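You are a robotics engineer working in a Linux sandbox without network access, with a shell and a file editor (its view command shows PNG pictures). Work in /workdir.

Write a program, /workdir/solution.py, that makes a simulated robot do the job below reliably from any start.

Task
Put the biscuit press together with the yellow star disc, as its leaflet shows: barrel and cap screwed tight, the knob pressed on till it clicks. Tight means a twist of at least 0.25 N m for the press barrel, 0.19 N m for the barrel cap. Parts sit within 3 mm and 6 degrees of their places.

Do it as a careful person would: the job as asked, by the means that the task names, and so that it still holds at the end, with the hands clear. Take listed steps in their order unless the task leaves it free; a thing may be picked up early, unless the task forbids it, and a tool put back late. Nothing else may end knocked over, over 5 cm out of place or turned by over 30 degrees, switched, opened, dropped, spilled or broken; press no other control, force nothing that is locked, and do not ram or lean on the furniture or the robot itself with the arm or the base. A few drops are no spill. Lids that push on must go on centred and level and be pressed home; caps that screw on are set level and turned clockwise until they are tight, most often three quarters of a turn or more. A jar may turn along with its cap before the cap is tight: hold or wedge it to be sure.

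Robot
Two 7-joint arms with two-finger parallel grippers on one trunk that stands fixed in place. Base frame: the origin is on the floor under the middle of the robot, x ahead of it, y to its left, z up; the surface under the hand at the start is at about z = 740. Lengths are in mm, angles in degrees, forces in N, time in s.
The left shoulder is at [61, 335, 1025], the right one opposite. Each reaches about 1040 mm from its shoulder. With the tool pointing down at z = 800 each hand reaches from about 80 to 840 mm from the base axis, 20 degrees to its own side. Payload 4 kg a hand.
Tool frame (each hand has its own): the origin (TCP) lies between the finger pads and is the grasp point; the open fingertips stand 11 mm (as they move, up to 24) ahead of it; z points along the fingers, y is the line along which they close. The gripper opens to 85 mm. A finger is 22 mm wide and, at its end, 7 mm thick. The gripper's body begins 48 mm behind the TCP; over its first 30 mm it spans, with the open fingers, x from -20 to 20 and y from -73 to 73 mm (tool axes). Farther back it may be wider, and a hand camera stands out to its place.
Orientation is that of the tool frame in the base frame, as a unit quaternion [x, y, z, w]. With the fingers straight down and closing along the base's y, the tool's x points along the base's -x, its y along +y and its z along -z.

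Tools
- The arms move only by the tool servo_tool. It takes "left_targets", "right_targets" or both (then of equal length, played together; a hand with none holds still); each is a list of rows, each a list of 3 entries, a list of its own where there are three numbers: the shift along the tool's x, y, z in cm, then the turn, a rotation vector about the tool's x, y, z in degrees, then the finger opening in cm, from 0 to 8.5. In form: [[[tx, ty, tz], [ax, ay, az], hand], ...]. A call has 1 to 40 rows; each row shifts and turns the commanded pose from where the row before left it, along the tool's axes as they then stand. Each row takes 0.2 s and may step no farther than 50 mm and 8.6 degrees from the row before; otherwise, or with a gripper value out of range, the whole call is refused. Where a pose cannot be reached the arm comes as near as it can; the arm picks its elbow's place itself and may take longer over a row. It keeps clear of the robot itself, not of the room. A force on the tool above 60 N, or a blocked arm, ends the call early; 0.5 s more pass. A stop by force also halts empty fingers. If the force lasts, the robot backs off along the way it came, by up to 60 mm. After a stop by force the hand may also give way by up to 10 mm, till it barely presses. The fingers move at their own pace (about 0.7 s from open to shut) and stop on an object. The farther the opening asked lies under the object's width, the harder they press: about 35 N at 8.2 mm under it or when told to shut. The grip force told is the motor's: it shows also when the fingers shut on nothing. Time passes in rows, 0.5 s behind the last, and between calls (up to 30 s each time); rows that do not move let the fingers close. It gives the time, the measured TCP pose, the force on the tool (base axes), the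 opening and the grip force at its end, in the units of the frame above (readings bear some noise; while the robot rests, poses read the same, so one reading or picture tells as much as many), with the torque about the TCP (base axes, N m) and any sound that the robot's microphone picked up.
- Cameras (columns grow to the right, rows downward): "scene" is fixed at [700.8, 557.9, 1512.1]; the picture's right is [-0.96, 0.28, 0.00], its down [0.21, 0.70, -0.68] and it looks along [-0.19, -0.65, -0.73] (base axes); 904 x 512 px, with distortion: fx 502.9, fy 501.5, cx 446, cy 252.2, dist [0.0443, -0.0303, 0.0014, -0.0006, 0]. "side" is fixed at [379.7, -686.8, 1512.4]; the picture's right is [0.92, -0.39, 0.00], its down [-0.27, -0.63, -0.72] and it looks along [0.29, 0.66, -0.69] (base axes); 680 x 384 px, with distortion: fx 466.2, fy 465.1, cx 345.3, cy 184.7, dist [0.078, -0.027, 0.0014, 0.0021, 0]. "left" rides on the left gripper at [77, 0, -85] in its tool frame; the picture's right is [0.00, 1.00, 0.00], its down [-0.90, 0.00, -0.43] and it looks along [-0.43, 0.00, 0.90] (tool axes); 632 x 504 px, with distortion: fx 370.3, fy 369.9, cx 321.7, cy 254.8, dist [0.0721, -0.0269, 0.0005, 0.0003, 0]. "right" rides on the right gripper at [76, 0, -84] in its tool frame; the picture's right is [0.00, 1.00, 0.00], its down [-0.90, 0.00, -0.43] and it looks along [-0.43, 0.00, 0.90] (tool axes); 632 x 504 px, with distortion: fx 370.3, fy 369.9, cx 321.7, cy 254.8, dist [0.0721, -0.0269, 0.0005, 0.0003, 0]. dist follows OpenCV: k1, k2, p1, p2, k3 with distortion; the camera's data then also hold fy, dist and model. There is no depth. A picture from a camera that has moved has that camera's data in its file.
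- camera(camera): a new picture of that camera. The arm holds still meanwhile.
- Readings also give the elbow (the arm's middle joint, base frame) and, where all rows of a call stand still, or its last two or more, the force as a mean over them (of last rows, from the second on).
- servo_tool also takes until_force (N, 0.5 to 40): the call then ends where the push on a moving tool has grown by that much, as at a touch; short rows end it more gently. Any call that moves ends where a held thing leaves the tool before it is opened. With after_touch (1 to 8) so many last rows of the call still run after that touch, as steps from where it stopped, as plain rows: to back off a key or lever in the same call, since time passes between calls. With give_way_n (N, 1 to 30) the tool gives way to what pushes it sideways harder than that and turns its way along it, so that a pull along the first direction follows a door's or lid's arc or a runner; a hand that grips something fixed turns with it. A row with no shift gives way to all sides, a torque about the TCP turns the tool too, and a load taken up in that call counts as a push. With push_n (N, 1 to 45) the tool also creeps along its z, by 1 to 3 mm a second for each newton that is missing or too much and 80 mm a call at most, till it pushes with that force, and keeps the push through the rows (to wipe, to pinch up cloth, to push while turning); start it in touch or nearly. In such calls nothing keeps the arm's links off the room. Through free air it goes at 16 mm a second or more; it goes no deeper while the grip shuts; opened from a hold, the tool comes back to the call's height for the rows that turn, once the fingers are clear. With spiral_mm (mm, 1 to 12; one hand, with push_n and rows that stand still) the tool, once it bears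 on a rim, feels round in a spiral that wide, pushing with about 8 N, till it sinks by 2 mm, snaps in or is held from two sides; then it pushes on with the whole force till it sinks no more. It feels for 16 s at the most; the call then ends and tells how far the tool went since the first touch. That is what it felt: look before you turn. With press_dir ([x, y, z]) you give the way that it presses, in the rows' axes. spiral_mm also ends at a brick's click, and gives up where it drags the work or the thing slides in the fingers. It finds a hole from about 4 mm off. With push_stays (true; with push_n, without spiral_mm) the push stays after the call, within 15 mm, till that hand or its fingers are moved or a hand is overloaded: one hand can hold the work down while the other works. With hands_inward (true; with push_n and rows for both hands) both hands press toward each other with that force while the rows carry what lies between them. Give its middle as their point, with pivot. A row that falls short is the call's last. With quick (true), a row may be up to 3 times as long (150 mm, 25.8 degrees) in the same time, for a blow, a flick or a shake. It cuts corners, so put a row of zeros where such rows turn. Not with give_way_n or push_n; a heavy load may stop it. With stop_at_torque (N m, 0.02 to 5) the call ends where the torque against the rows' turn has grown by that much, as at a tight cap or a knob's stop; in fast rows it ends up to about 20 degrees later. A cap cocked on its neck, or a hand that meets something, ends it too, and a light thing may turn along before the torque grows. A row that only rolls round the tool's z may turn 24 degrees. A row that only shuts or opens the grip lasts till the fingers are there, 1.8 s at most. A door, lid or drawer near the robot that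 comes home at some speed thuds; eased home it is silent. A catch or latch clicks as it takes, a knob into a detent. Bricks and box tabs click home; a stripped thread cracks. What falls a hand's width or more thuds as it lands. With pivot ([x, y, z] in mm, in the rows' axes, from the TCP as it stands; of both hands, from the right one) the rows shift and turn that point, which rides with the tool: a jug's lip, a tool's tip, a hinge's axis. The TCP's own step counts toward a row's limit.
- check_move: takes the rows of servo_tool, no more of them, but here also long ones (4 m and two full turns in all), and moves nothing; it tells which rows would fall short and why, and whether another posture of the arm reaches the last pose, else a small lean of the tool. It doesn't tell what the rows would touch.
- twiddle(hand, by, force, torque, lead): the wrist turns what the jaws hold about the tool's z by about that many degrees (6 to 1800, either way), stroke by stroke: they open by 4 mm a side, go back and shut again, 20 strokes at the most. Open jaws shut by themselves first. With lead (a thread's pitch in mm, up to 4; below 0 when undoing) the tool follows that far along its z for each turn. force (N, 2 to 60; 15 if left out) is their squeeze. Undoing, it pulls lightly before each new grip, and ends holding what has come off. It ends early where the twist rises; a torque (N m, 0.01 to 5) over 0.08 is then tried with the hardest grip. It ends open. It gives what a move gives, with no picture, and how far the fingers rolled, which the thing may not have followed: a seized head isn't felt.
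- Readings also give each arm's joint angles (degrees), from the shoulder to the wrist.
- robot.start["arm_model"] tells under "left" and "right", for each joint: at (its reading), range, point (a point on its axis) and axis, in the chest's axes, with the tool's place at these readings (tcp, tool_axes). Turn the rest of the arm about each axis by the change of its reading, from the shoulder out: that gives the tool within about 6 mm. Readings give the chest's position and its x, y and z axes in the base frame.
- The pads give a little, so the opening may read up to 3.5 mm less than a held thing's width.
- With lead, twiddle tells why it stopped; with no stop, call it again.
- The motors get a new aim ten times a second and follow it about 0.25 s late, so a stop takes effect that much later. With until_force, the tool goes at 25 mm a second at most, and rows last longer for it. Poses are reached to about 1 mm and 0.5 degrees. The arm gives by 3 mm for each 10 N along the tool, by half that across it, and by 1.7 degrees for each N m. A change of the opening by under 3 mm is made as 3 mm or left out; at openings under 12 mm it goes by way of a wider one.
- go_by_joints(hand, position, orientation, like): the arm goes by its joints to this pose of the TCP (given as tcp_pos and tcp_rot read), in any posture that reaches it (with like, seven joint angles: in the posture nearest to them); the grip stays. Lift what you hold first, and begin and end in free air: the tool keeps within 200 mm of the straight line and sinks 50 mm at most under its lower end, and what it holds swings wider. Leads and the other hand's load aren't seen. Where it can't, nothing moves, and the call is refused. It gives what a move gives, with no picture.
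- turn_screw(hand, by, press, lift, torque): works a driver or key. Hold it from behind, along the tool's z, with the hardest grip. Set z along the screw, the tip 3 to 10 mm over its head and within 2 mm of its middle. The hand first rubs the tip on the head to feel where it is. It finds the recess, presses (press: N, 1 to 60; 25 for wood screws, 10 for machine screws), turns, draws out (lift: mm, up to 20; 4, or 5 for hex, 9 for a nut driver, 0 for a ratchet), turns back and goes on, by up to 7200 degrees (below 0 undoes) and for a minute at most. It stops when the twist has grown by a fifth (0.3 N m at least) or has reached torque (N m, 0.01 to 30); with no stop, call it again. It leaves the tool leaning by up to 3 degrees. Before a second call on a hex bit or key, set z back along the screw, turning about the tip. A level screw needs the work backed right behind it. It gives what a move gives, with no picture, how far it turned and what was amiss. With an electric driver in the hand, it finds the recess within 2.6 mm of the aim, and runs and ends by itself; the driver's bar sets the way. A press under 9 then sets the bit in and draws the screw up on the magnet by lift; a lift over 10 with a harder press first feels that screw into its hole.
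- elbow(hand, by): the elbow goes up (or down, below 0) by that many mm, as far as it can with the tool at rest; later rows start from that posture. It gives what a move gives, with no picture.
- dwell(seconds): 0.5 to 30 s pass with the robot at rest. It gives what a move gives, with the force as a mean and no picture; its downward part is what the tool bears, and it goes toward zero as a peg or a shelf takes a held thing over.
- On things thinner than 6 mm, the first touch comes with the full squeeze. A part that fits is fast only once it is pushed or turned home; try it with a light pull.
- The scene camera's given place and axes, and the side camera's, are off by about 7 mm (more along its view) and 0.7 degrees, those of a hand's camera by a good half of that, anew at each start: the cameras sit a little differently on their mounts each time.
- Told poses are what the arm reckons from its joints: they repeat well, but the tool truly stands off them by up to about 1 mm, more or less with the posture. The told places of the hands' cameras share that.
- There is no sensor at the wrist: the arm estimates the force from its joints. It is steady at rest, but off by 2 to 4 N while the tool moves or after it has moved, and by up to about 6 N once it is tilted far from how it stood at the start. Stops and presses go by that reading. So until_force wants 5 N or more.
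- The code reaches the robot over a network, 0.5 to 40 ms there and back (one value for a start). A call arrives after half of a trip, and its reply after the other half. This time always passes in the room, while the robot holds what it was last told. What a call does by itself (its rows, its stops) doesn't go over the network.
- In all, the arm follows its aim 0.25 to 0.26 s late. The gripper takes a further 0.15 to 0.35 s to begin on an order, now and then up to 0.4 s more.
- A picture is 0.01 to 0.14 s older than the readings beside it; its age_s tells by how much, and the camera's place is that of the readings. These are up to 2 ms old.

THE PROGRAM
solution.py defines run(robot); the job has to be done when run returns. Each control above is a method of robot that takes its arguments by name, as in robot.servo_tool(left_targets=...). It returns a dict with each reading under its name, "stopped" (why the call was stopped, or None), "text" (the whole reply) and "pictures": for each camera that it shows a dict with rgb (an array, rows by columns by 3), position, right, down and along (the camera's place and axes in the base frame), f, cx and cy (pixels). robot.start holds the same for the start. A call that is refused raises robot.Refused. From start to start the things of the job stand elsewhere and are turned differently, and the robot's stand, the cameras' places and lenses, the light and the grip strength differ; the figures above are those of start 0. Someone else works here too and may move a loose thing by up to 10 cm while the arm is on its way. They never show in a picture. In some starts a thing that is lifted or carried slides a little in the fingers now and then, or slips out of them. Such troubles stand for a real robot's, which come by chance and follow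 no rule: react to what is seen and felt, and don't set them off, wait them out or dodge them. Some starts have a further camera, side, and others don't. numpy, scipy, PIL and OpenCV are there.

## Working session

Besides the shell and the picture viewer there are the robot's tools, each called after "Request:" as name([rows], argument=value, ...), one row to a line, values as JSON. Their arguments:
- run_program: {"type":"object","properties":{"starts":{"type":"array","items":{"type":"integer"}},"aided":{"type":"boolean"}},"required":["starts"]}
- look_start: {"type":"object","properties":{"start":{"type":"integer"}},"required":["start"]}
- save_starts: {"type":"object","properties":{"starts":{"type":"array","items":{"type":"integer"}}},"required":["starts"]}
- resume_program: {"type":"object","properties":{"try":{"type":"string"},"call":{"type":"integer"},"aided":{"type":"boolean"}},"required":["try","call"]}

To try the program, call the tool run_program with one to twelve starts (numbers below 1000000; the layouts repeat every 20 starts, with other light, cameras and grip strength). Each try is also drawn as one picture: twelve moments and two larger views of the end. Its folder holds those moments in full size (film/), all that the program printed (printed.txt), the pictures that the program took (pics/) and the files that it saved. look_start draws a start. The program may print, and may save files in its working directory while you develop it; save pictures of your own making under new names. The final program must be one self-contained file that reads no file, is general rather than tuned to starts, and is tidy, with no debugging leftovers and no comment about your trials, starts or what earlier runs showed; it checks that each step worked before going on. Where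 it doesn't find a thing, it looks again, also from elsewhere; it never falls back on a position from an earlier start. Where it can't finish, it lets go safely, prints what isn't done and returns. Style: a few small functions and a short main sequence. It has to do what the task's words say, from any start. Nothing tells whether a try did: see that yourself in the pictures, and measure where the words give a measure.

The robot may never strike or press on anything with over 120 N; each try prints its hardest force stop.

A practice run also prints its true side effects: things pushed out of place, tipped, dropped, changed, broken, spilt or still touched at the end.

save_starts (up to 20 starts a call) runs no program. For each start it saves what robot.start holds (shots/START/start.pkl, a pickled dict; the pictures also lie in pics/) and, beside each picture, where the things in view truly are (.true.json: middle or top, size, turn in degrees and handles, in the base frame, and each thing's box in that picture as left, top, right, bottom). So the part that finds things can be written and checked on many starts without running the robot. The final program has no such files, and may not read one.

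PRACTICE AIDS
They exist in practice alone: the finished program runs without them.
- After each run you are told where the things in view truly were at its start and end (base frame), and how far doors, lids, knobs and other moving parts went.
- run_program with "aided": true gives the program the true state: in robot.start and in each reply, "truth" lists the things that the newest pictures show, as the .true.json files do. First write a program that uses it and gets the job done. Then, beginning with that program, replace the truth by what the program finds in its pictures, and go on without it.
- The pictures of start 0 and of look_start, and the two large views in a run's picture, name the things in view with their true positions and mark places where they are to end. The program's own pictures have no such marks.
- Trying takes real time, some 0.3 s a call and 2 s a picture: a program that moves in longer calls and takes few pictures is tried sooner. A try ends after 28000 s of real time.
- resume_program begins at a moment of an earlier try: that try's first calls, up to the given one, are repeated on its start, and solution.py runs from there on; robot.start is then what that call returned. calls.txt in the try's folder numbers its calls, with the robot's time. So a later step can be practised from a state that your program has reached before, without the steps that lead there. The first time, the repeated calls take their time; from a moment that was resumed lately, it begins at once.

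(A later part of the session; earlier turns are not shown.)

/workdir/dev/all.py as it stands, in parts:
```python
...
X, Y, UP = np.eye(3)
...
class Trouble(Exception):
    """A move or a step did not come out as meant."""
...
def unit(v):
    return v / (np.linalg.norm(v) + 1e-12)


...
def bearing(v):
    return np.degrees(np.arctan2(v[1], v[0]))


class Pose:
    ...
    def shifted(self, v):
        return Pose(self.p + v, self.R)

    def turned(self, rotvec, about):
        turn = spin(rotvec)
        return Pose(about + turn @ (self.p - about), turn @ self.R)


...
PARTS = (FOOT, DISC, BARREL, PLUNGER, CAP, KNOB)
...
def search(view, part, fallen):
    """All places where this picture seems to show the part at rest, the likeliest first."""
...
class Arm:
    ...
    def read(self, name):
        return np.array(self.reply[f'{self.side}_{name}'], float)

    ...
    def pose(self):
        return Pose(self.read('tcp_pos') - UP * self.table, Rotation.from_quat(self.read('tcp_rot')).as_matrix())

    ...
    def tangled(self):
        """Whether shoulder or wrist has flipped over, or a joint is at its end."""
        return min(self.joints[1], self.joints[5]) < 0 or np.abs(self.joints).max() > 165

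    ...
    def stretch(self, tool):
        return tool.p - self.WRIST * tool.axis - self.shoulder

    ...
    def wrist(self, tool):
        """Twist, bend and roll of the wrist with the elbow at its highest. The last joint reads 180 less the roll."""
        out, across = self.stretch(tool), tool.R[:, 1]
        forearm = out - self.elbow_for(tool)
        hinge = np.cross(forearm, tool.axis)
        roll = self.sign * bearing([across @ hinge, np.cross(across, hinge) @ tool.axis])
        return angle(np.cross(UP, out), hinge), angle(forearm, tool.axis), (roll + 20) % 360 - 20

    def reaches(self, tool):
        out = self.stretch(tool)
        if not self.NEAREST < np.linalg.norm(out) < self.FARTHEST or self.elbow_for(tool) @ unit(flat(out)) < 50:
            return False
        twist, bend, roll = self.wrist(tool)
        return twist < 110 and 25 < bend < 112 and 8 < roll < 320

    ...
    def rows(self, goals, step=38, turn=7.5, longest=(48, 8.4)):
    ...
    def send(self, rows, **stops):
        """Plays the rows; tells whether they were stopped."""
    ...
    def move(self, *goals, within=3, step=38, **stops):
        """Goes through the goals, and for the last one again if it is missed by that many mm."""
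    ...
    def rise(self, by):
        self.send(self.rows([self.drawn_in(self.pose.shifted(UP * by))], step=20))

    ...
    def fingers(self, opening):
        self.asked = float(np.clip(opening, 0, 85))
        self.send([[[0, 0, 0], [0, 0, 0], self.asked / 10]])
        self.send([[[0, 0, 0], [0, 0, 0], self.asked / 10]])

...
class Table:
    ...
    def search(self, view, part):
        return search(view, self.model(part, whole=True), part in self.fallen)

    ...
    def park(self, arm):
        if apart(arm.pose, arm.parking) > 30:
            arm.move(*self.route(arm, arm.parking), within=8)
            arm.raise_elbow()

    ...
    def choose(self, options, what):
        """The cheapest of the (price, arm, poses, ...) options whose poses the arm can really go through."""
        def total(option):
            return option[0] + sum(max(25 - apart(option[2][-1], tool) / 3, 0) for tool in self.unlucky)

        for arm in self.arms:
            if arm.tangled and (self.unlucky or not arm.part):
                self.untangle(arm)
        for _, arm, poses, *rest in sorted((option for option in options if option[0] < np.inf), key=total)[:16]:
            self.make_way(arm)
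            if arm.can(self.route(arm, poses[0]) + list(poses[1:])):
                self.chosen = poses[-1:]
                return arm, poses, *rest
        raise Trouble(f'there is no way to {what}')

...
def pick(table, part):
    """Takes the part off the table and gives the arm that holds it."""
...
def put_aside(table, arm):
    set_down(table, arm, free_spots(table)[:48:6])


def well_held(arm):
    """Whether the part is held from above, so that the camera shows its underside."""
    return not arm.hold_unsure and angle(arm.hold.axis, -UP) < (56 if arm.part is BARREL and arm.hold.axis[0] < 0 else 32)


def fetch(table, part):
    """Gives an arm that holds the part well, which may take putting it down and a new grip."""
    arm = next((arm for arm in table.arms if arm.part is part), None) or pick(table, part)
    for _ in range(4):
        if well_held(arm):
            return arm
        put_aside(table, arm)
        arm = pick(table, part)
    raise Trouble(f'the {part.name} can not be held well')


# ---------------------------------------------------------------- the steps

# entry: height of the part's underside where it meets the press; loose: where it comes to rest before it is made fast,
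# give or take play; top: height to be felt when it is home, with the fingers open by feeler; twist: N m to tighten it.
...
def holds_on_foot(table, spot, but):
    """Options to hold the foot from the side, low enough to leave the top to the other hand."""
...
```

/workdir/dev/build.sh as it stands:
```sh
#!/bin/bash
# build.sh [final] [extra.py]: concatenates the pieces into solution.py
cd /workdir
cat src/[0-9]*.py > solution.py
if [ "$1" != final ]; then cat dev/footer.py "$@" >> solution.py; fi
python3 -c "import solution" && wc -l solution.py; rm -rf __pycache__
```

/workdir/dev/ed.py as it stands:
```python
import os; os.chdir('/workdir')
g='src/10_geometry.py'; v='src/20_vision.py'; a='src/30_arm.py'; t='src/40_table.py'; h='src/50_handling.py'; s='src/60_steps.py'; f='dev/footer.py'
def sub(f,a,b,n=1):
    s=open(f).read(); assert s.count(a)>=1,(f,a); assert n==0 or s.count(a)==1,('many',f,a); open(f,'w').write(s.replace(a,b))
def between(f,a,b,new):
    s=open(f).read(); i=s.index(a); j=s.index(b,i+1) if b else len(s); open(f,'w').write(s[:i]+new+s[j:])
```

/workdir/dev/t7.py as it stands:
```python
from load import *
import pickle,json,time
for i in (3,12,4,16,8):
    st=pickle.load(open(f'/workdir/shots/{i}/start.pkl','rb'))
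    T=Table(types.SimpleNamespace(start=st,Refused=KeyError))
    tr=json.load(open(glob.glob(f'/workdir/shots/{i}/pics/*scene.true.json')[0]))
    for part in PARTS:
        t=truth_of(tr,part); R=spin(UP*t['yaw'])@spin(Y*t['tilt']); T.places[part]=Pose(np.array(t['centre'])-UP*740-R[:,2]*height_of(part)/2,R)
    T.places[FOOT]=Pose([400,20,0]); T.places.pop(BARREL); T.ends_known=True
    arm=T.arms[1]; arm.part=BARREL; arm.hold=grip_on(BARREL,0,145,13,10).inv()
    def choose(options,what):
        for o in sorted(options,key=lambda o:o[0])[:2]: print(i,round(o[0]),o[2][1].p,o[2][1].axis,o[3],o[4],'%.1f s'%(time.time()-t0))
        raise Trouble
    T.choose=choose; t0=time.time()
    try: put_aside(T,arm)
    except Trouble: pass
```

```bash
cd /workdir && cat > dev/exp.py <<'E'
def _run(robot):
    p=robot.camera(camera='left')['pictures']; p.update(robot.camera(camera='right')['pictures']); robot.start=dict(robot.dwell(seconds=0.5),pictures=p)
    table=Table(robot)
    arm=table.arms[0]; arm.asked=37
    for p in PARTS: table.fitted.append(p)
    def goj(t,**k):
        try:
            arm.reply=robot.go_by_joints(hand='left',position=list(t.p+UP*740),orientation=list(Rotation.from_matrix(t.R).as_quat()),**k)
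            print('ok',arm.joints); return True
        except robot.Refused as e: print(e)
    goj(arm.pose.shifted(UP*20))
    arm.move(arm.pose.shifted(UP*(32-arm.pose.p[2])),step=30)
    arm.fingers(75); arm.rise(250)
    table.park(arm)
    print(arm.joints)
    for lean in (0,30,45,55,65):
        t=arm.parking.turned(unit(np.cross(arm.stretch(arm.parking),UP))*lean,arm.parking.p+UP*arm.WRIST)
        arm.send(arm.rows([t])); print(lean,arm.joints)
        if goj(arm.parking,like=arm.AT_EASE) or goj(t,like=arm.AT_EASE): break
E
dev/build.sh dev/exp.py
```

```text
1442 solution.py
```

Request:
resume_program(try="024_start108", call=158)

```text
start 108: the program ran to its end; ended at 285 s after 11 calls; force stops 0; side effects: none; picture: runs/029_start108/film.png
truly, at the start (base frame, mm): biscuit press foot middle [583.0, 69.0, 752.0], turned 6.0 degrees; yellow star disc middle [715.0, -208.0, 761.0], turned 107.0 degrees; press plunger middle [645.0, -14.0, 813.0], turned 159.0 degrees; press barrel middle [734.0, 23.0, 763.0], turned -91.0 degrees; barrel cap middle [512.0, -65.0, 750.0], turned 158.0 degrees; plunger knob middle [723.0, -79.0, 754.0], turned -128.0 degrees; pressing block middle [580.0, 435.0, 752.0], turned 90.0 degrees; pink flower disc middle [641.0, -232.0, 761.0], turned 107.0 degrees; pressing block middle [670.0, 435.0, 752.0], turned 90.0 degrees; disc rest middle [715.0, -208.0, 749.0], turned -163.0 degrees; strainer plate middle [590.0, 540.0, 748.0], turned 90.0 degrees; thrust collar middle [755.0, 435.0, 744.0], turned 90.0 degrees
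truly, at the end (base frame, mm): biscuit press foot middle [402.0, 39.0, 752.0], turned 5.0 degrees; yellow star disc middle [402.0, 39.0, 754.0], turned -119.0 degrees; press plunger middle [645.0, -14.0, 813.0], turned 159.0 degrees; press barrel middle [571.0, 157.0, 764.0], turned -10.0 degrees; barrel cap middle [512.0, -65.0, 750.0], turned 158.0 degrees; plunger knob middle [723.0, -79.0, 754.0], turned -128.0 degrees; pressing block middle [580.0, 435.0, 752.0], turned 90.0 degrees; strainer plate middle [590.0, 540.0, 748.0], turned 90.0 degrees; pressing block middle [670.0, 435.0, 752.0], turned 90.0 degrees; pressing plate middle [710.0, 540.0, 753.0], turned 90.0 degrees; thrust collar middle [755.0, 435.0, 744.0], turned 90.0 degrees; pink flower disc middle [641.0, -232.0, 761.0], turned 107.0 degrees
ok [-14.3  38.8 -11.8  65.3 147.2 -88.9 -71.2]
[-12.3  16.5  15.9  93.  175.2 -71.1 -90.7]
0 [-12.2  16.6  15.9  93.3 175.2 -70.8 -91.1]
ok [-22.5  16.5   2.5  92.9  -0.9  70.8  85.3]
t=285 calls=11 views=2 cpu=0
```

```bash
cd /workdir && export OMP_NUM_THREADS=1 OPENBLAS_NUM_THREADS=1 && PYTHONPATH=dev python3 - <<'E'
from ed import *
sub(t,"if arm.tangled and (self.unlucky or not arm.part):","if arm.tangled and not arm.part:")
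sub(a,"np.abs(self.joints).max() > 165","np.abs(self.joints).max() > 173")
between(h,'def fetch(table, part):',None,'''def fetch(table, part):
    """Gives an arm that holds the part well, which may take putting it down and a new grip."""
    arm = next((arm for arm in table.arms if arm.part is part), None)
    if arm and arm.tangled:
        put_aside(table, arm)
    for _ in range(4):
        arm = arm if arm and arm.part else pick(table, part)
        if well_held(arm):
            return arm
        put_aside(table, arm)
    raise Trouble(f'the {part.name} can not be held well')


''')
E
dev/build.sh; cd dev; python3 t7.py; cat > t13.py <<'E'
from load import *
import pickle,json,time
st=pickle.load(open(f'/workdir/shots/0/start.pkl','rb'))
T=Table(types.SimpleNamespace(start=st,Refused=KeyError))
for spot in ([400,0,0],[480,0,0],[560,0,0],[480,80,0],[600,100,0]):
    print(spot)
    for c,arm,(b,t) in holds_on_foot(T,np.array(spot,float),[]):
        if arm.side=='left': print('  %.0f  %.0f'%(bearing(t.axis),c),np.round(arm.wrist(t)),round(np.linalg.norm(arm.stretch(t))),round(np.linalg.norm(arm.stretch(b))))
E
python3 t13.py
```

```text
1425 solution.py
3 108 [539.39 143.47  32.03] [-0.14  0.81 -0.57] [540. 140.   0.] 280 1.6 s
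3 109 [539.39 103.47  32.03] [-0.14  0.81 -0.57] [540. 100.   0.] 280 1.6 s
12 113 [ 417.3  -177.73   32.03] [-0.63  0.53 -0.57] [ 420. -180.    0.] 320 2.5 s
12 114 [518.24 -36.94  32.03] [-0.41  0.71 -0.57] [520. -40.   0.] 300 2.5 s
4 106 [537.3   62.27  32.03] [-0.63  0.53 -0.57] [540.  60.   0.] 320 2.7 s
4 107 [537.3   82.27  32.03] [-0.63  0.53 -0.57] [540.  80.   0.] 320 2.7 s
16 112 [ 457.3  -157.73   32.03] [-0.63  0.53 -0.57] [ 460. -160.    0.] 320 2.2 s
16 112 [519.39  43.47  32.03] [-0.14  0.81 -0.57] [520.  40.   0.] 280 2.2 s
8 104 [539.39 103.47  32.03] [-0.14  0.81 -0.57] [540. 100.   0.] 280 1.5 s
8 105 [519.39 123.47  32.03] [-0.14  0.81 -0.57] [520. 120.   0.] 280 1.5 s
[400, 0, 0]
  -30  inf [147.  99.  23.] 246 194
  -40  inf [168. 112.  10.] 228 167
  -50  inf [166. 111. -11.] 229 168
  -60  inf [146.  98. 337.] 248 197
  -70  inf [130.  84. 336.] 280 244
  -80  inf [115.  73. -18.] 321 299
  -90  inf [100.  67.  -8.] 367 357
  -100  inf [85. 66.  2.] 416 416
  -110  45 [73. 69. 12.] 464 473
  -120  39 [63. 74. 19.] 512 529
  -130  34 [55. 81. 24.] 557 581
  -140  31 [48. 89. 28.] 599 630
[480, 0, 0]
  -30  inf [163.  93.   9.] 283 222
  -40  inf [177.  96.  -2.] 277 212
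  -50  inf [158.  91. -11.] 288 229
  -60  inf [140.  81. -14.] 314 267
  -70  inf [124.  72. -10.] 350 317
  -80  inf [108.  67.  -2.] 394 374
  -90  inf [92. 66.  8.] 442 434
  -100  44 [79. 68. 17.] 492 493
  -110  37 [68. 74. 25.] 541 551
  -120  33 [59. 81. 31.] 588 607
  -130  32 [52. 90. 35.] 633 659
  -140  43 [ 48. 100.  39.] 675 708
[560, 0, 0]
  -30  inf [173.  80.   2.] 336 271
  -40  inf [169.  80.  -3.] 337 274
  -50  inf [151.  75.  -5.] 355 299
  -60  inf [134.  69.  -3.] 385 341
  -70  inf [117.  64.   4.] 424 393
  -80  52 [100.  63.  13.] 470 451
  -90  43 [85. 66. 23.] 519 511
  -100  37 [73. 72. 31.] 569 571
  -110  34 [64. 80. 38.] 618 630
  -120  36 [57. 90. 44.] 666 686
  -130  inf [ 53. 103.  51.] 711 738
  -140  inf [ 55. 119.  62.] 752 786
[480, 80, 0]
  -30  inf [177. 109.   2.] 238 175
  -40  inf [160. 104. -14.] 245 185
  -50  inf [142.  91. 339.] 268 221
  -60  inf [126.  78. -20.] 303 270
  -70  inf [111.  70. -12.] 347 327
  -80  inf [95. 66. -2.] 394 386
  -90  inf [81. 67.  8.] 442 444
  -100  42 [70. 71. 16.] 491 502
  -110  36 [60. 77. 23.] 538 557
  -120  32 [53. 84. 28.] 583 609
  -130  32 [47. 93. 31.] 625 657
  -140  inf [ 42. 102.  33.] 663 700
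[600, 100, 0]
  -30  inf [168.  82.  -4.] 326 263
  -40  inf [150.  77.  -7.] 344 289
  -50  inf [133.  70.  -5.] 375 332
  -60  inf [116.  65.   2.] 415 385
  -70  53 [100.  64.  11.] 461 443
  -80  44 [85. 66. 21.] 509 503
  -90  37 [73. 72. 29.] 559 563
  -100  34 [64. 80. 36.] 608 621
  -110  33 [57. 89. 42.] 656 677
  -120  inf [ 52. 101.  48.] 700 728
  -130  inf [ 54. 120.  61.] 742 776
  -140  inf [ 51. 126.  56.] 779 818
```

```bash
cd /workdir && PYTHONPATH=dev python3 - <<'E'
from ed import *
sub(a,"and 8 < roll < 320","and 0 < roll < 320")
E
dev/build.sh; cat > dev/sum.py <<'E'
import sys,re,glob,numpy as np
for f in sorted(glob.glob('/workdir/runs/%s*/log.txt'%sys.argv[1])):
    L=open(f).read().split('\n'); J=[];flips=0;last={}
    for l in L:
        m=re.search(r'\. ([LR]) .* J \[([^\]]*)\]',l)
        if m:
            j=np.array(m[2].split(),float); J.append(j)
            if j[5]<0 and last.get(m[1],1)>0: flips+=1
            last[m[1]]=j[5] or 1
    J=np.array(J[2:])
    print(f.split('/')[-2],'flips',flips,'minJ6 %d maxJ3 %d maxJ7 %d'%(J[:,5].min(),abs(J[:,2]).max(),abs(J[:,6]).max()),'goj',sum('go_by' in l for l in L)-2,'checks',sum(' check ' in l for l in L),'stops',sum('passed its limit' in l or 'blocked' in l for l in L), 'hops',sum(1 for l in L if 'thud' in l))
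    for l in L:
        if 'TROUBLE' in l or 'REFUSED' in l or 'passed its limit' in l or 'blocked' in l or 'thud' in l or 'LOST' in l: print('    ',re.sub(' +',' ',l)[:110] if 'thud' not in l else l[:14]+' thud')
E
python3 dev/sum.py 024
```

```text
1425 solution.py
024_start108 flips 1 minJ6 -86 maxJ3 58 maxJ7 141 goj 10 checks 0 stops 0 hops 0
      201.6 c126 TROUBLE in fit_part the barrel does not meet the thread, so its other end goes down
      258.9 c158 REFUSED go_by_joints it found no way there; nothing moved
      259.9 c159 REFUSED go_by_joints it found no way there; nothing moved
      260.9 c160 REFUSED go_by_joints it found no way there; nothing moved
      261.9 c161 REFUSED go_by_joints it found no way there; nothing moved
      262.8 c162 REFUSED go_by_joints it found no way there; nothing moved
      263.8 c163 REFUSED go_by_joints it found no way there; nothing moved
      264.8 c164 REFUSED go_by_joints it found no way there; nothing moved
      265.8 c165 REFUSED go_by_joints it found no way there; nothing moved
      266.7 c166 REFUSED go_by_joints it found no way there; nothing moved
      267.8 c167 REFUSED go_by_joints it found no way there; nothing moved
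024_start110 flips 1 minJ6 -28 maxJ3 80 maxJ7 175 goj 2 checks 0 stops 0 hops 0
      219.4 c134 TROUBLE in fit_part the barrel does not meet the thread, so its other end goes down
024_start111 flips 1 minJ6 -105 maxJ3 82 maxJ7 172 goj 3 checks 6 stops 0 hops 0
      65.5 c26 TROUBLE in pick the foot does not lie as it did
      223.9 c139 TROUBLE in fit_part the barrel does not meet the thread, so its other end goes down
024_start113 flips 1 minJ6 -43 maxJ3 94 maxJ7 175 goj 3 checks 0 stops 1 hops 0
      64.0 c23 TROUBLE in pick the foot does not lie as it did
      203.0 c127 TROUBLE in fit_part the barrel does not meet the thread, so its other end goes down
      443.7 c250 . L servo 13 [473.7 74.2 272.1] yaw 101 lean 66.0 w 71.6 F [-0.5, -2.6, -0.3] J [ 29 32 46 121 -88
      443.7 c250 REFUSED go_by_joints it found no way there; nothing moved
024_start114 flips 0 minJ6 2 maxJ3 61 maxJ7 176 goj 0 checks 1 stops 0 hops 0
      253.6 c136 TROUBLE in insert the barrel slipped out of the fingers
      253.6 c136 = lose LOST barrel [399.5 -48.9 0. ]
      497.8 c268 = lose LOST foot [500.9 -14.1 0. ]
      497.8 c268 TROUBLE in see the foot is not seen where it was
024_start115 flips 0 minJ6 12 maxJ3 85 maxJ7 176 goj 2 checks 0 stops 0 hops 0
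      197.6 c123 TROUBLE in fit_part the barrel does not meet the thread, so its other end goes down
      454.9 c263 TROUBLE in pick the cap slipped out of the fingers
      454.9 c263 = lose LOST cap [ 505.7 -159.1 0. ]
```

Request:
run_program(starts=[108,117,118,119,120,121,122,123,124,125], aided=true)

```text
start 108: the program ran to its end; ended at 800 s after 461 calls; force stops 0; side effects: none; picture: runs/030_start108/film.png
truly, at the start (base frame, mm): biscuit press foot middle [583.0, 69.0, 752.0], turned 6.0 degrees; yellow star disc middle [715.0, -208.0, 761.0], turned 107.0 degrees; press plunger middle [645.0, -14.0, 813.0], turned 159.0 degrees; press barrel middle [734.0, 23.0, 763.0], turned -91.0 degrees; barrel cap middle [512.0, -65.0, 750.0], turned 158.0 degrees; plunger knob middle [723.0, -79.0, 754.0], turned -128.0 degrees; pressing block middle [580.0, 435.0, 752.0], turned 90.0 degrees; pink flower disc middle [641.0, -232.0, 761.0], turned 107.0 degrees; pressing block middle [670.0, 435.0, 752.0], turned 90.0 degrees; disc rest middle [715.0, -208.0, 749.0], turned -163.0 degrees; strainer plate middle [590.0, 540.0, 748.0], turned 90.0 degrees; thrust collar middle [755.0, 435.0, 744.0], turned 90.0 degrees
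truly, at the end (base frame, mm): biscuit press foot middle [403.0, 22.0, 752.0], turned -16.0 degrees; yellow star disc middle [403.0, 21.0, 754.0], turned -74.0 degrees; press plunger middle [403.0, 22.0, 830.0], turned 99.0 degrees; press barrel middle [403.0, 22.0, 814.0], turned -6.0 degrees; barrel cap middle [403.0, 22.0, 872.0], turned 154.0 degrees; plunger knob middle [403.0, 22.0, 909.0], turned 135.0 degrees; pressing block middle [580.0, 435.0, 752.0], turned 90.0 degrees; strainer plate middle [590.0, 540.0, 748.0], turned 90.0 degrees; pressing block middle [670.0, 435.0, 752.0], turned 90.0 degrees; pressing plate middle [710.0, 540.0, 753.0], turned 90.0 degrees; thrust collar middle [755.0, 435.0, 744.0], turned 90.0 degrees; pink flower disc middle [641.0, -232.0, 761.0], turned 107.0 degrees
Trouble: the views of the foot do not agree.
Trouble: the foot is not seen where it was.
Trouble: the barrel does not meet the thread, so its other end goes down.
Trouble: the knob is no longer where it was.
The press is put together.
t=800 calls=461 views=73 cpu=60

start 117: the program ran to its end; ended at 631 s after 337 calls; force stops 0; side effects: none; picture: runs/030_start117/film.png
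truly, at the start (base frame, mm): biscuit press foot middle [715.0, -80.0, 752.0], turned -99.0 degrees; yellow star disc middle [551.0, -277.0, 761.0], turned 59.0 degrees; press plunger middle [620.0, -69.0, 813.0], turned 171.0 degrees; press barrel middle [496.0, -96.0, 763.0], turned -19.0 degrees; barrel cap middle [544.0, 38.0, 750.0], turned -70.0 degrees; plunger knob middle [542.0, 117.0, 754.0], turned -43.0 degrees; pink flower disc middle [485.0, -237.0, 761.0], turned 59.0 degrees; disc rest middle [551.0, -277.0, 749.0], turned 149.0 degrees; green clover disc middle [618.0, -318.0, 761.0], turned 59.0 degrees; pressing block middle [530.0, 385.0, 752.0], turned 90.0 degrees; pressing block middle [620.0, 385.0, 752.0], turned 90.0 degrees; thrust collar middle [705.0, 385.0, 744.0], turned 90.0 degrees; strainer plate middle [540.0, 490.0, 748.0], turned 90.0 degrees; carton leaflet middle [886.0, 180.0, 873.0], turned 90.0 degrees
truly, at the end (base frame, mm): biscuit press foot middle [406.0, 41.0, 752.0], turned 40.0 degrees; yellow star disc middle [406.0, 41.0, 754.0], turned 107.0 degrees; press plunger middle [406.0, 41.0, 830.0], turned 111.0 degrees; press barrel middle [406.0, 41.0, 814.0], turned -155.0 degrees; barrel cap middle [406.0, 41.0, 872.0], turned -76.0 degrees; plunger knob middle [406.0, 41.0, 909.0], turned -58.0 degrees; pressing block middle [620.0, 385.0, 752.0], turned 90.0 degrees; green clover disc middle [618.0, -318.0, 761.0], turned 59.0 degrees; disc rest middle [551.0, -277.0, 749.0], turned 149.0 degrees; pink flower disc middle [485.0, -237.0, 761.0], turned 59.0 degrees; thrust collar middle [705.0, 385.0, 744.0], turned 90.0 degrees
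The press is put together.
t=631 calls=337 views=47 cpu=49

start 118: the program ran to its end; ended at 591 s after 322 calls; force stops 0; side effects: none; picture: runs/030_start118/film.png
truly, at the start (base frame, mm): biscuit press foot middle [638.0, -70.0, 752.0], turned -174.0 degrees; yellow star disc middle [589.0, -243.0, 761.0], turned 83.0 degrees; press plunger middle [460.0, 161.0, 813.0], turned 159.0 degrees; press barrel middle [525.0, -57.0, 763.0], turned -86.0 degrees; barrel cap middle [711.0, 222.0, 750.0], turned -59.0 degrees; plunger knob middle [514.0, 66.0, 754.0], turned -58.0 degrees; pink flower disc middle [511.0, -234.0, 761.0], turned 83.0 degrees; disc rest middle [589.0, -243.0, 749.0], turned 173.0 degrees; green clover disc middle [666.0, -253.0, 761.0], turned 83.0 degrees; pressing block middle [530.0, 385.0, 752.0], turned 90.0 degrees; pressing block middle [620.0, 385.0, 752.0], turned 90.0 degrees; strainer plate middle [540.0, 490.0, 748.0], turned 90.0 degrees; thrust collar middle [705.0, 385.0, 744.0], turned 90.0 degrees; pressing plate middle [660.0, 490.0, 753.0], turned 90.0 degrees; biscuit press leaflet middle [892.0, -260.0, 873.0], turned -90.0 degrees
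truly, at the end (base frame, mm): biscuit press foot middle [409.0, 5.0, 752.0], turned -162.0 degrees; yellow star disc middle [408.0, 5.0, 754.0], turned -151.0 degrees; press plunger middle [409.0, 5.0, 830.0], turned 142.0 degrees; press barrel middle [409.0, 5.0, 814.0], turned 139.0 degrees; barrel cap middle [409.0, 5.0, 872.0], turned 24.0 degrees; plunger knob middle [409.0, 5.0, 909.0], turned -103.0 degrees; strainer plate middle [540.0, 490.0, 748.0], turned 90.0 degrees; pressing block middle [530.0, 385.0, 752.0], turned 90.0 degrees; pressing block middle [620.0, 385.0, 752.0], turned 90.0 degrees; pressing plate middle [660.0, 490.0, 753.0], turned 90.0 degrees; pink flower disc middle [511.0, -234.0, 761.0], turned 83.0 degrees; thrust collar middle [705.0, 385.0, 744.0], turned 90.0 degrees; disc rest middle [589.0, -243.0, 749.0], turned 173.0 degrees; green clover disc middle [666.0, -253.0, 761.0], turned 83.0 degrees
The press is put together.
t=591 calls=322 views=45 cpu=39

start 119: the program ran to its end; ended at 597 s after 316 calls; force stops 0; side effects: none; picture: runs/030_start119/film.png
truly, at the start (base frame, mm): biscuit press foot middle [582.0, -17.0, 752.0], turned -180.0 degrees; yellow star disc middle [581.0, -220.0, 761.0], turned 122.0 degrees; press plunger middle [552.0, -100.0, 813.0], turned -84.0 degrees; press barrel middle [638.0, 259.0, 763.0], turned 161.0 degrees; barrel cap middle [433.0, -52.0, 750.0], turned 84.0 degrees; plunger knob middle [589.0, 84.0, 754.0], turned -12.0 degrees; pink flower disc middle [515.0, -261.0, 761.0], turned 122.0 degrees; disc rest middle [581.0, -220.0, 749.0], turned -148.0 degrees; green clover disc middle [647.0, -178.0, 761.0], turned 122.0 degrees; biscuit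 press leaflet middle [869.0, -229.0, 873.0], turned -92.0 degrees
truly, at the end (base frame, mm): biscuit press foot middle [440.0, 100.0, 752.0], turned -164.0 degrees; yellow star disc middle [441.0, 99.0, 754.0], turned -172.0 degrees; press plunger middle [440.0, 100.0, 830.0], turned -72.0 degrees; press barrel middle [440.0, 100.0, 814.0], turned 133.0 degrees; barrel cap middle [440.0, 100.0, 872.0], turned 105.0 degrees; plunger knob middle [440.0, 100.0, 909.0], turned -7.0 degrees; pressing block middle [530.0, 435.0, 752.0], turned 90.0 degrees; strainer plate middle [540.0, 540.0, 748.0], turned 90.0 degrees; pressing block middle [620.0, 435.0, 752.0], turned 90.0 degrees; pressing plate middle [660.0, 540.0, 753.0], turned 90.0 degrees; pink flower disc middle [515.0, -261.0, 761.0], turned 122.0 degrees; thrust collar middle [705.0, 435.0, 744.0], turned 90.0 degrees; disc rest middle [581.0, -220.0, 749.0], turned -148.0 degrees
The press is put together.
t=597 calls=316 views=44 cpu=37

start 120: the program ran to its end; ended at 673 s after 382 calls; force stops 0; side effects: none; picture: runs/030_start120/film.png
truly, at the start (base frame, mm): biscuit press foot middle [582.0, -317.0, 752.0], turned -86.0 degrees; yellow star disc middle [625.0, -225.0, 761.0], turned 90.0 degrees; press plunger middle [691.0, 64.0, 813.0], turned -171.0 degrees; press barrel middle [503.0, -102.0, 763.0], turned 157.0 degrees; barrel cap middle [651.0, 244.0, 750.0], turned 109.0 degrees; plunger knob middle [511.0, 40.0, 754.0], turned 77.0 degrees; pink flower disc middle [547.0, -225.0, 761.0], turned 90.0 degrees; disc rest middle [625.0, -225.0, 749.0], turned -180.0 degrees; pressing block middle [530.0, 385.0, 752.0], turned 90.0 degrees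; green clover disc middle [703.0, -225.0, 761.0], turned 90.0 degrees
truly, at the end (base frame, mm): biscuit press foot middle [400.0, 99.0, 752.0], turned -56.0 degrees; yellow star disc middle [399.0, 99.0, 754.0], turned 177.0 degrees; press plunger middle [399.0, 99.0, 830.0], turned 103.0 degrees; press barrel middle [400.0, 99.0, 814.0], turned -43.0 degrees; barrel cap middle [400.0, 99.0, 872.0], turned 95.0 degrees; plunger knob middle [399.0, 99.0, 909.0], turned 92.0 degrees; strainer plate middle [540.0, 490.0, 748.0], turned 90.0 degrees; pressing block middle [530.0, 385.0, 752.0], turned 90.0 degrees; pressing block middle [620.0, 385.0, 752.0], turned 90.0 degrees; pressing plate middle [660.0, 490.0, 753.0], turned 90.0 degrees; pink flower disc middle [547.0, -225.0, 761.0], turned 90.0 degrees; thrust collar middle [705.0, 385.0, 744.0], turned 90.0 degrees; disc rest middle [625.0, -225.0, 749.0], turned -180.0 degrees
Trouble: the barrel does not meet the thread, so its other end goes down.
The press is put together.
t=673 calls=382 views=54 cpu=36

start 121: the program ran to its end; ended at 625 s after 338 calls; force stops 0; side effects: none; picture: runs/030_start121/film.png
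truly, at the start (base frame, mm): biscuit press foot middle [612.0, -165.0, 752.0], turned 78.0 degrees; yellow star disc middle [681.0, -310.0, 761.0], turned 81.0 degrees; press plunger middle [687.0, -221.0, 813.0], turned -102.0 degrees; press barrel middle [437.0, -1.0, 763.0], turned 48.0 degrees; barrel cap middle [617.0, -8.0, 750.0], turned -42.0 degrees; plunger knob middle [763.0, -28.0, 754.0], turned 108.0 degrees; pink flower disc middle [604.0, -298.0, 761.0], turned 81.0 degrees; disc rest middle [681.0, -310.0, 749.0], turned 171.0 degrees; green clover disc middle [758.0, -322.0, 761.0], turned 81.0 degrees; pressing block middle [580.0, 335.0, 752.0], turned 90.0 degrees; pressing block middle [670.0, 335.0, 752.0], turned 90.0 degrees
truly, at the end (base frame, mm): biscuit press foot middle [521.0, -70.0, 752.0], turned 40.0 degrees; yellow star disc middle [522.0, -70.0, 754.0], turned 107.0 degrees; press plunger middle [522.0, -71.0, 830.0], turned -85.0 degrees; press barrel middle [521.0, -70.0, 814.0], turned -153.0 degrees; barrel cap middle [521.0, -70.0, 872.0], turned -44.0 degrees; plunger knob middle [522.0, -71.0, 909.0], turned 64.0 degrees; strainer plate middle [590.0, 440.0, 748.0], turned 90.0 degrees; pressing block middle [580.0, 335.0, 752.0], turned 90.0 degrees; pink flower disc middle [604.0, -298.0, 761.0], turned 81.0 degrees; pressing plate middle [710.0, 440.0, 753.0], turned 90.0 degrees; pressing block middle [670.0, 335.0, 752.0], turned 90.0 degrees; disc rest middle [681.0, -310.0, 749.0], turned 171.0 degrees; green clover disc middle [758.0, -322.0, 761.0], turned 81.0 degrees; thrust collar middle [755.0, 335.0, 744.0], turned 90.0 degrees
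Trouble: the knob does not lie as it did.
The press is put together.
t=625 calls=338 views=46 cpu=33

start 122: the program ran to its end; ended at 622 s after 333 calls; force stops 0; side effects: none; picture: runs/030_start122/film.png
truly, at the start (base frame, mm): biscuit press foot middle [650.0, 178.0, 752.0], turned -165.0 degrees; yellow star disc middle [588.0, -277.0, 761.0], turned 92.0 degrees; press plunger middle [780.0, -49.0, 813.0], turned -141.0 degrees; press barrel middle [630.0, -71.0, 763.0], turned 177.0 degrees; barrel cap middle [656.0, -180.0, 750.0], turned -167.0 degrees; plunger knob middle [736.0, -206.0, 754.0], turned -171.0 degrees; pink flower disc middle [510.0, -280.0, 761.0], turned 92.0 degrees; pressing block middle [580.0, 335.0, 752.0], turned 90.0 degrees; disc rest middle [588.0, -277.0, 749.0], turned -178.0 degrees; pressing block middle [670.0, 335.0, 752.0], turned 90.0 degrees; strainer plate middle [590.0, 440.0, 748.0], turned 90.0 degrees; green clover disc middle [666.0, -274.0, 761.0], turned 92.0 degrees; pressing plate middle [710.0, 440.0, 753.0], turned 90.0 degrees; thrust collar middle [755.0, 335.0, 744.0], turned 90.0 degrees
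truly, at the end (base frame, mm): biscuit press foot middle [468.0, -6.0, 752.0], turned -155.0 degrees; yellow star disc middle [469.0, -7.0, 754.0], turned -179.0 degrees; press plunger middle [468.0, -7.0, 830.0], turned -22.0 degrees; press barrel middle [468.0, -6.0, 814.0], turned 122.0 degrees; barrel cap middle [468.0, -6.0, 872.0], turned 148.0 degrees; plunger knob middle [468.0, -7.0, 909.0], turned -136.0 degrees; strainer plate middle [590.0, 440.0, 748.0], turned 90.0 degrees; pressing block middle [580.0, 335.0, 752.0], turned 90.0 degrees; pink flower disc middle [510.0, -280.0, 761.0], turned 92.0 degrees; disc rest middle [588.0, -277.0, 749.0], turned -178.0 degrees; pressing plate middle [710.0, 440.0, 753.0], turned 90.0 degrees; pressing block middle [670.0, 335.0, 752.0], turned 90.0 degrees; green clover disc middle [666.0, -274.0, 761.0], turned 92.0 degrees; thrust collar middle [755.0, 335.0, 744.0], turned 90.0 degrees
truly, parts that move: brown carton back top flap turns from 90 (shut) to 0 (open) degrees: 0 at the start, 0 to 0 on the way, 0 at the end
The press is put together.
t=622 calls=333 views=48 cpu=50

start 123: the program ran to its end; ended at 693 s after 505 calls; force stops 0; side effects: none; picture: runs/030_start123/film.png
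truly, at the start (base frame, mm): biscuit press foot middle [668.0, -209.0, 752.0], turned 10.0 degrees; yellow star disc middle [599.0, -376.0, 761.0], turned 71.0 degrees; press plunger middle [671.0, -125.0, 813.0], turned 48.0 degrees; press barrel middle [637.0, 103.0, 763.0], turned -17.0 degrees; barrel cap middle [756.0, -211.0, 750.0], turned 110.0 degrees; plunger knob middle [519.0, -75.0, 754.0], turned 37.0 degrees; pink flower disc middle [526.0, -350.0, 761.0], turned 71.0 degrees; disc rest middle [599.0, -376.0, 749.0], turned 161.0 degrees; pressing block middle [580.0, 285.0, 752.0], turned 90.0 degrees; green clover disc middle [673.0, -402.0, 761.0], turned 71.0 degrees; pressing block middle [670.0, 285.0, 752.0], turned 90.0 degrees
truly, at the end (base frame, mm): biscuit press foot middle [500.0, 42.0, 752.0], turned 49.0 degrees; yellow star disc middle [501.0, 41.0, 754.0], turned 161.0 degrees; press plunger middle [671.0, -125.0, 813.0], turned 48.0 degrees; press barrel middle [500.0, 42.0, 819.0], turned 131.0 degrees; barrel cap middle [756.0, -211.0, 750.0], turned 110.0 degrees; plunger knob middle [519.0, -75.0, 754.0], turned 37.0 degrees; pink flower disc middle [526.0, -350.0, 761.0], turned 71.0 degrees; strainer plate middle [590.0, 390.0, 748.0], turned 90.0 degrees; disc rest middle [599.0, -376.0, 749.0], turned 161.0 degrees; green clover disc middle [673.0, -402.0, 761.0], turned 71.0 degrees; pressing block middle [580.0, 285.0, 752.0], turned 90.0 degrees; pressing block middle [670.0, 285.0, 752.0], turned 90.0 degrees
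Trouble: the barrel does not meet the thread, so its other end goes down.
Trouble: the barrel does not go in.
Trouble: the foot is no longer where it was.
Trouble: the foot is nowhere to be seen.
Trouble: the foot is nowhere to be seen.
Trouble: the foot is nowhere to be seen.
Trouble: the foot is nowhere to be seen.
Trouble: the foot is nowhere to be seen.
Trouble: the foot is nowhere to be seen.
Trouble: the foot is nowhere to be seen.
Not done: barrel, plunger, cap, knob.
t=693 calls=505 views=117 cpu=53

start 124: the program ran to its end; ended at 616 s after 343 calls; force stops 0; side effects: none; picture: runs/030_start124/film.png
truly, at the start (base frame, mm): biscuit press foot middle [548.0, 57.0, 752.0], turned -12.0 degrees; yellow star disc middle [724.0, -247.0, 761.0], turned 89.0 degrees; press plunger middle [583.0, -164.0, 813.0], turned -11.0 degrees; press barrel middle [794.0, -111.0, 763.0], turned 96.0 degrees; barrel cap middle [697.0, -60.0, 750.0], turned -38.0 degrees; plunger knob middle [771.0, 234.0, 754.0], turned 5.0 degrees; pink flower disc middle [646.0, -246.0, 761.0], turned 89.0 degrees; disc rest middle [724.0, -247.0, 749.0], turned 179.0 degrees; pressing block middle [580.0, 385.0, 752.0], turned 90.0 degrees
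truly, at the end (base frame, mm): biscuit press foot middle [478.0, 1.0, 752.0], turned -27.0 degrees; yellow star disc middle [478.0, 0.0, 754.0], turned -17.0 degrees; press plunger middle [479.0, 0.0, 830.0], turned -2.0 degrees; press barrel middle [478.0, 1.0, 814.0], turned -120.0 degrees; barrel cap middle [478.0, 1.0, 872.0], turned 21.0 degrees; plunger knob middle [479.0, 0.0, 909.0], turned 91.0 degrees; strainer plate middle [590.0, 490.0, 748.0], turned 90.0 degrees; pressing block middle [580.0, 385.0, 752.0], turned 90.0 degrees; pressing block middle [670.0, 385.0, 752.0], turned 90.0 degrees; pressing plate middle [710.0, 490.0, 753.0], turned 90.0 degrees; pink flower disc middle [646.0, -246.0, 761.0], turned 89.0 degrees; thrust collar middle [755.0, 385.0, 744.0], turned 90.0 degrees
truly, parts that move: brown carton front top flap turns from 90 (shut) to 0 (open) degrees: 0 at the start, 0 to 0 on the way, 0 at the end; brown carton left top flap turns from 90 (shut) to 0 (open) degrees: 0 at the start, 0 to 0 on the way, 0 at the end; brown carton back top flap turns from 90 (shut) to 0 (open) degrees: 0 at the start, 0 to 0 on the way, 0 at the end
Trouble: the yellow disc slipped out of the fingers.
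The press is put together.
t=616 calls=343 views=50 cpu=38

start 125: the program ran to its end; ended at 631 s after 347 calls; force stops 0; side effects: none; picture: runs/030_start125/film.png
truly, at the start (base frame, mm): biscuit press foot middle [638.0, -73.0, 752.0], turned -77.0 degrees; yellow star disc middle [694.0, -295.0, 761.0], turned 78.0 degrees; press plunger middle [778.0, 93.0, 813.0], turned -135.0 degrees; press barrel middle [494.0, -139.0, 763.0], turned -30.0 degrees; barrel cap middle [479.0, -22.0, 750.0], turned -105.0 degrees; plunger knob middle [733.0, -197.0, 754.0], turned -58.0 degrees; pink flower disc middle [618.0, -279.0, 761.0], turned 78.0 degrees; pressing block middle [580.0, 335.0, 752.0], turned 90.0 degrees; disc rest middle [694.0, -295.0, 749.0], turned 168.0 degrees; pressing block middle [670.0, 335.0, 752.0], turned 90.0 degrees; green clover disc middle [770.0, -312.0, 761.0], turned 78.0 degrees; strainer plate middle [590.0, 440.0, 748.0], turned 90.0 degrees; thrust collar middle [755.0, 335.0, 744.0], turned 90.0 degrees; pressing plate middle [710.0, 440.0, 753.0], turned 90.0 degrees
truly, at the end (base frame, mm): biscuit press foot middle [598.0, 61.0, 752.0], turned -147.0 degrees; yellow star disc middle [599.0, 60.0, 754.0], turned 77.0 degrees; press plunger middle [599.0, 61.0, 830.0], turned 178.0 degrees; press barrel middle [598.0, 61.0, 814.0], turned 119.0 degrees; barrel cap middle [598.0, 61.0, 872.0], turned -73.0 degrees; plunger knob middle [599.0, 61.0, 909.0], turned -38.0 degrees; strainer plate middle [590.0, 440.0, 748.0], turned 90.0 degrees; pressing block middle [580.0, 335.0, 752.0], turned 90.0 degrees; pink flower disc middle [618.0, -279.0, 761.0], turned 78.0 degrees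; pressing plate middle [710.0, 440.0, 753.0], turned 90.0 degrees; pressing block middle [670.0, 335.0, 752.0], turned 90.0 degrees; disc rest middle [694.0, -295.0, 749.0], turned 168.0 degrees; thrust collar middle [755.0, 335.0, 744.0], turned 90.0 degrees
Trouble: the views of the foot do not agree.
The press is put together.
t=631 calls=347 views=52 cpu=35
```

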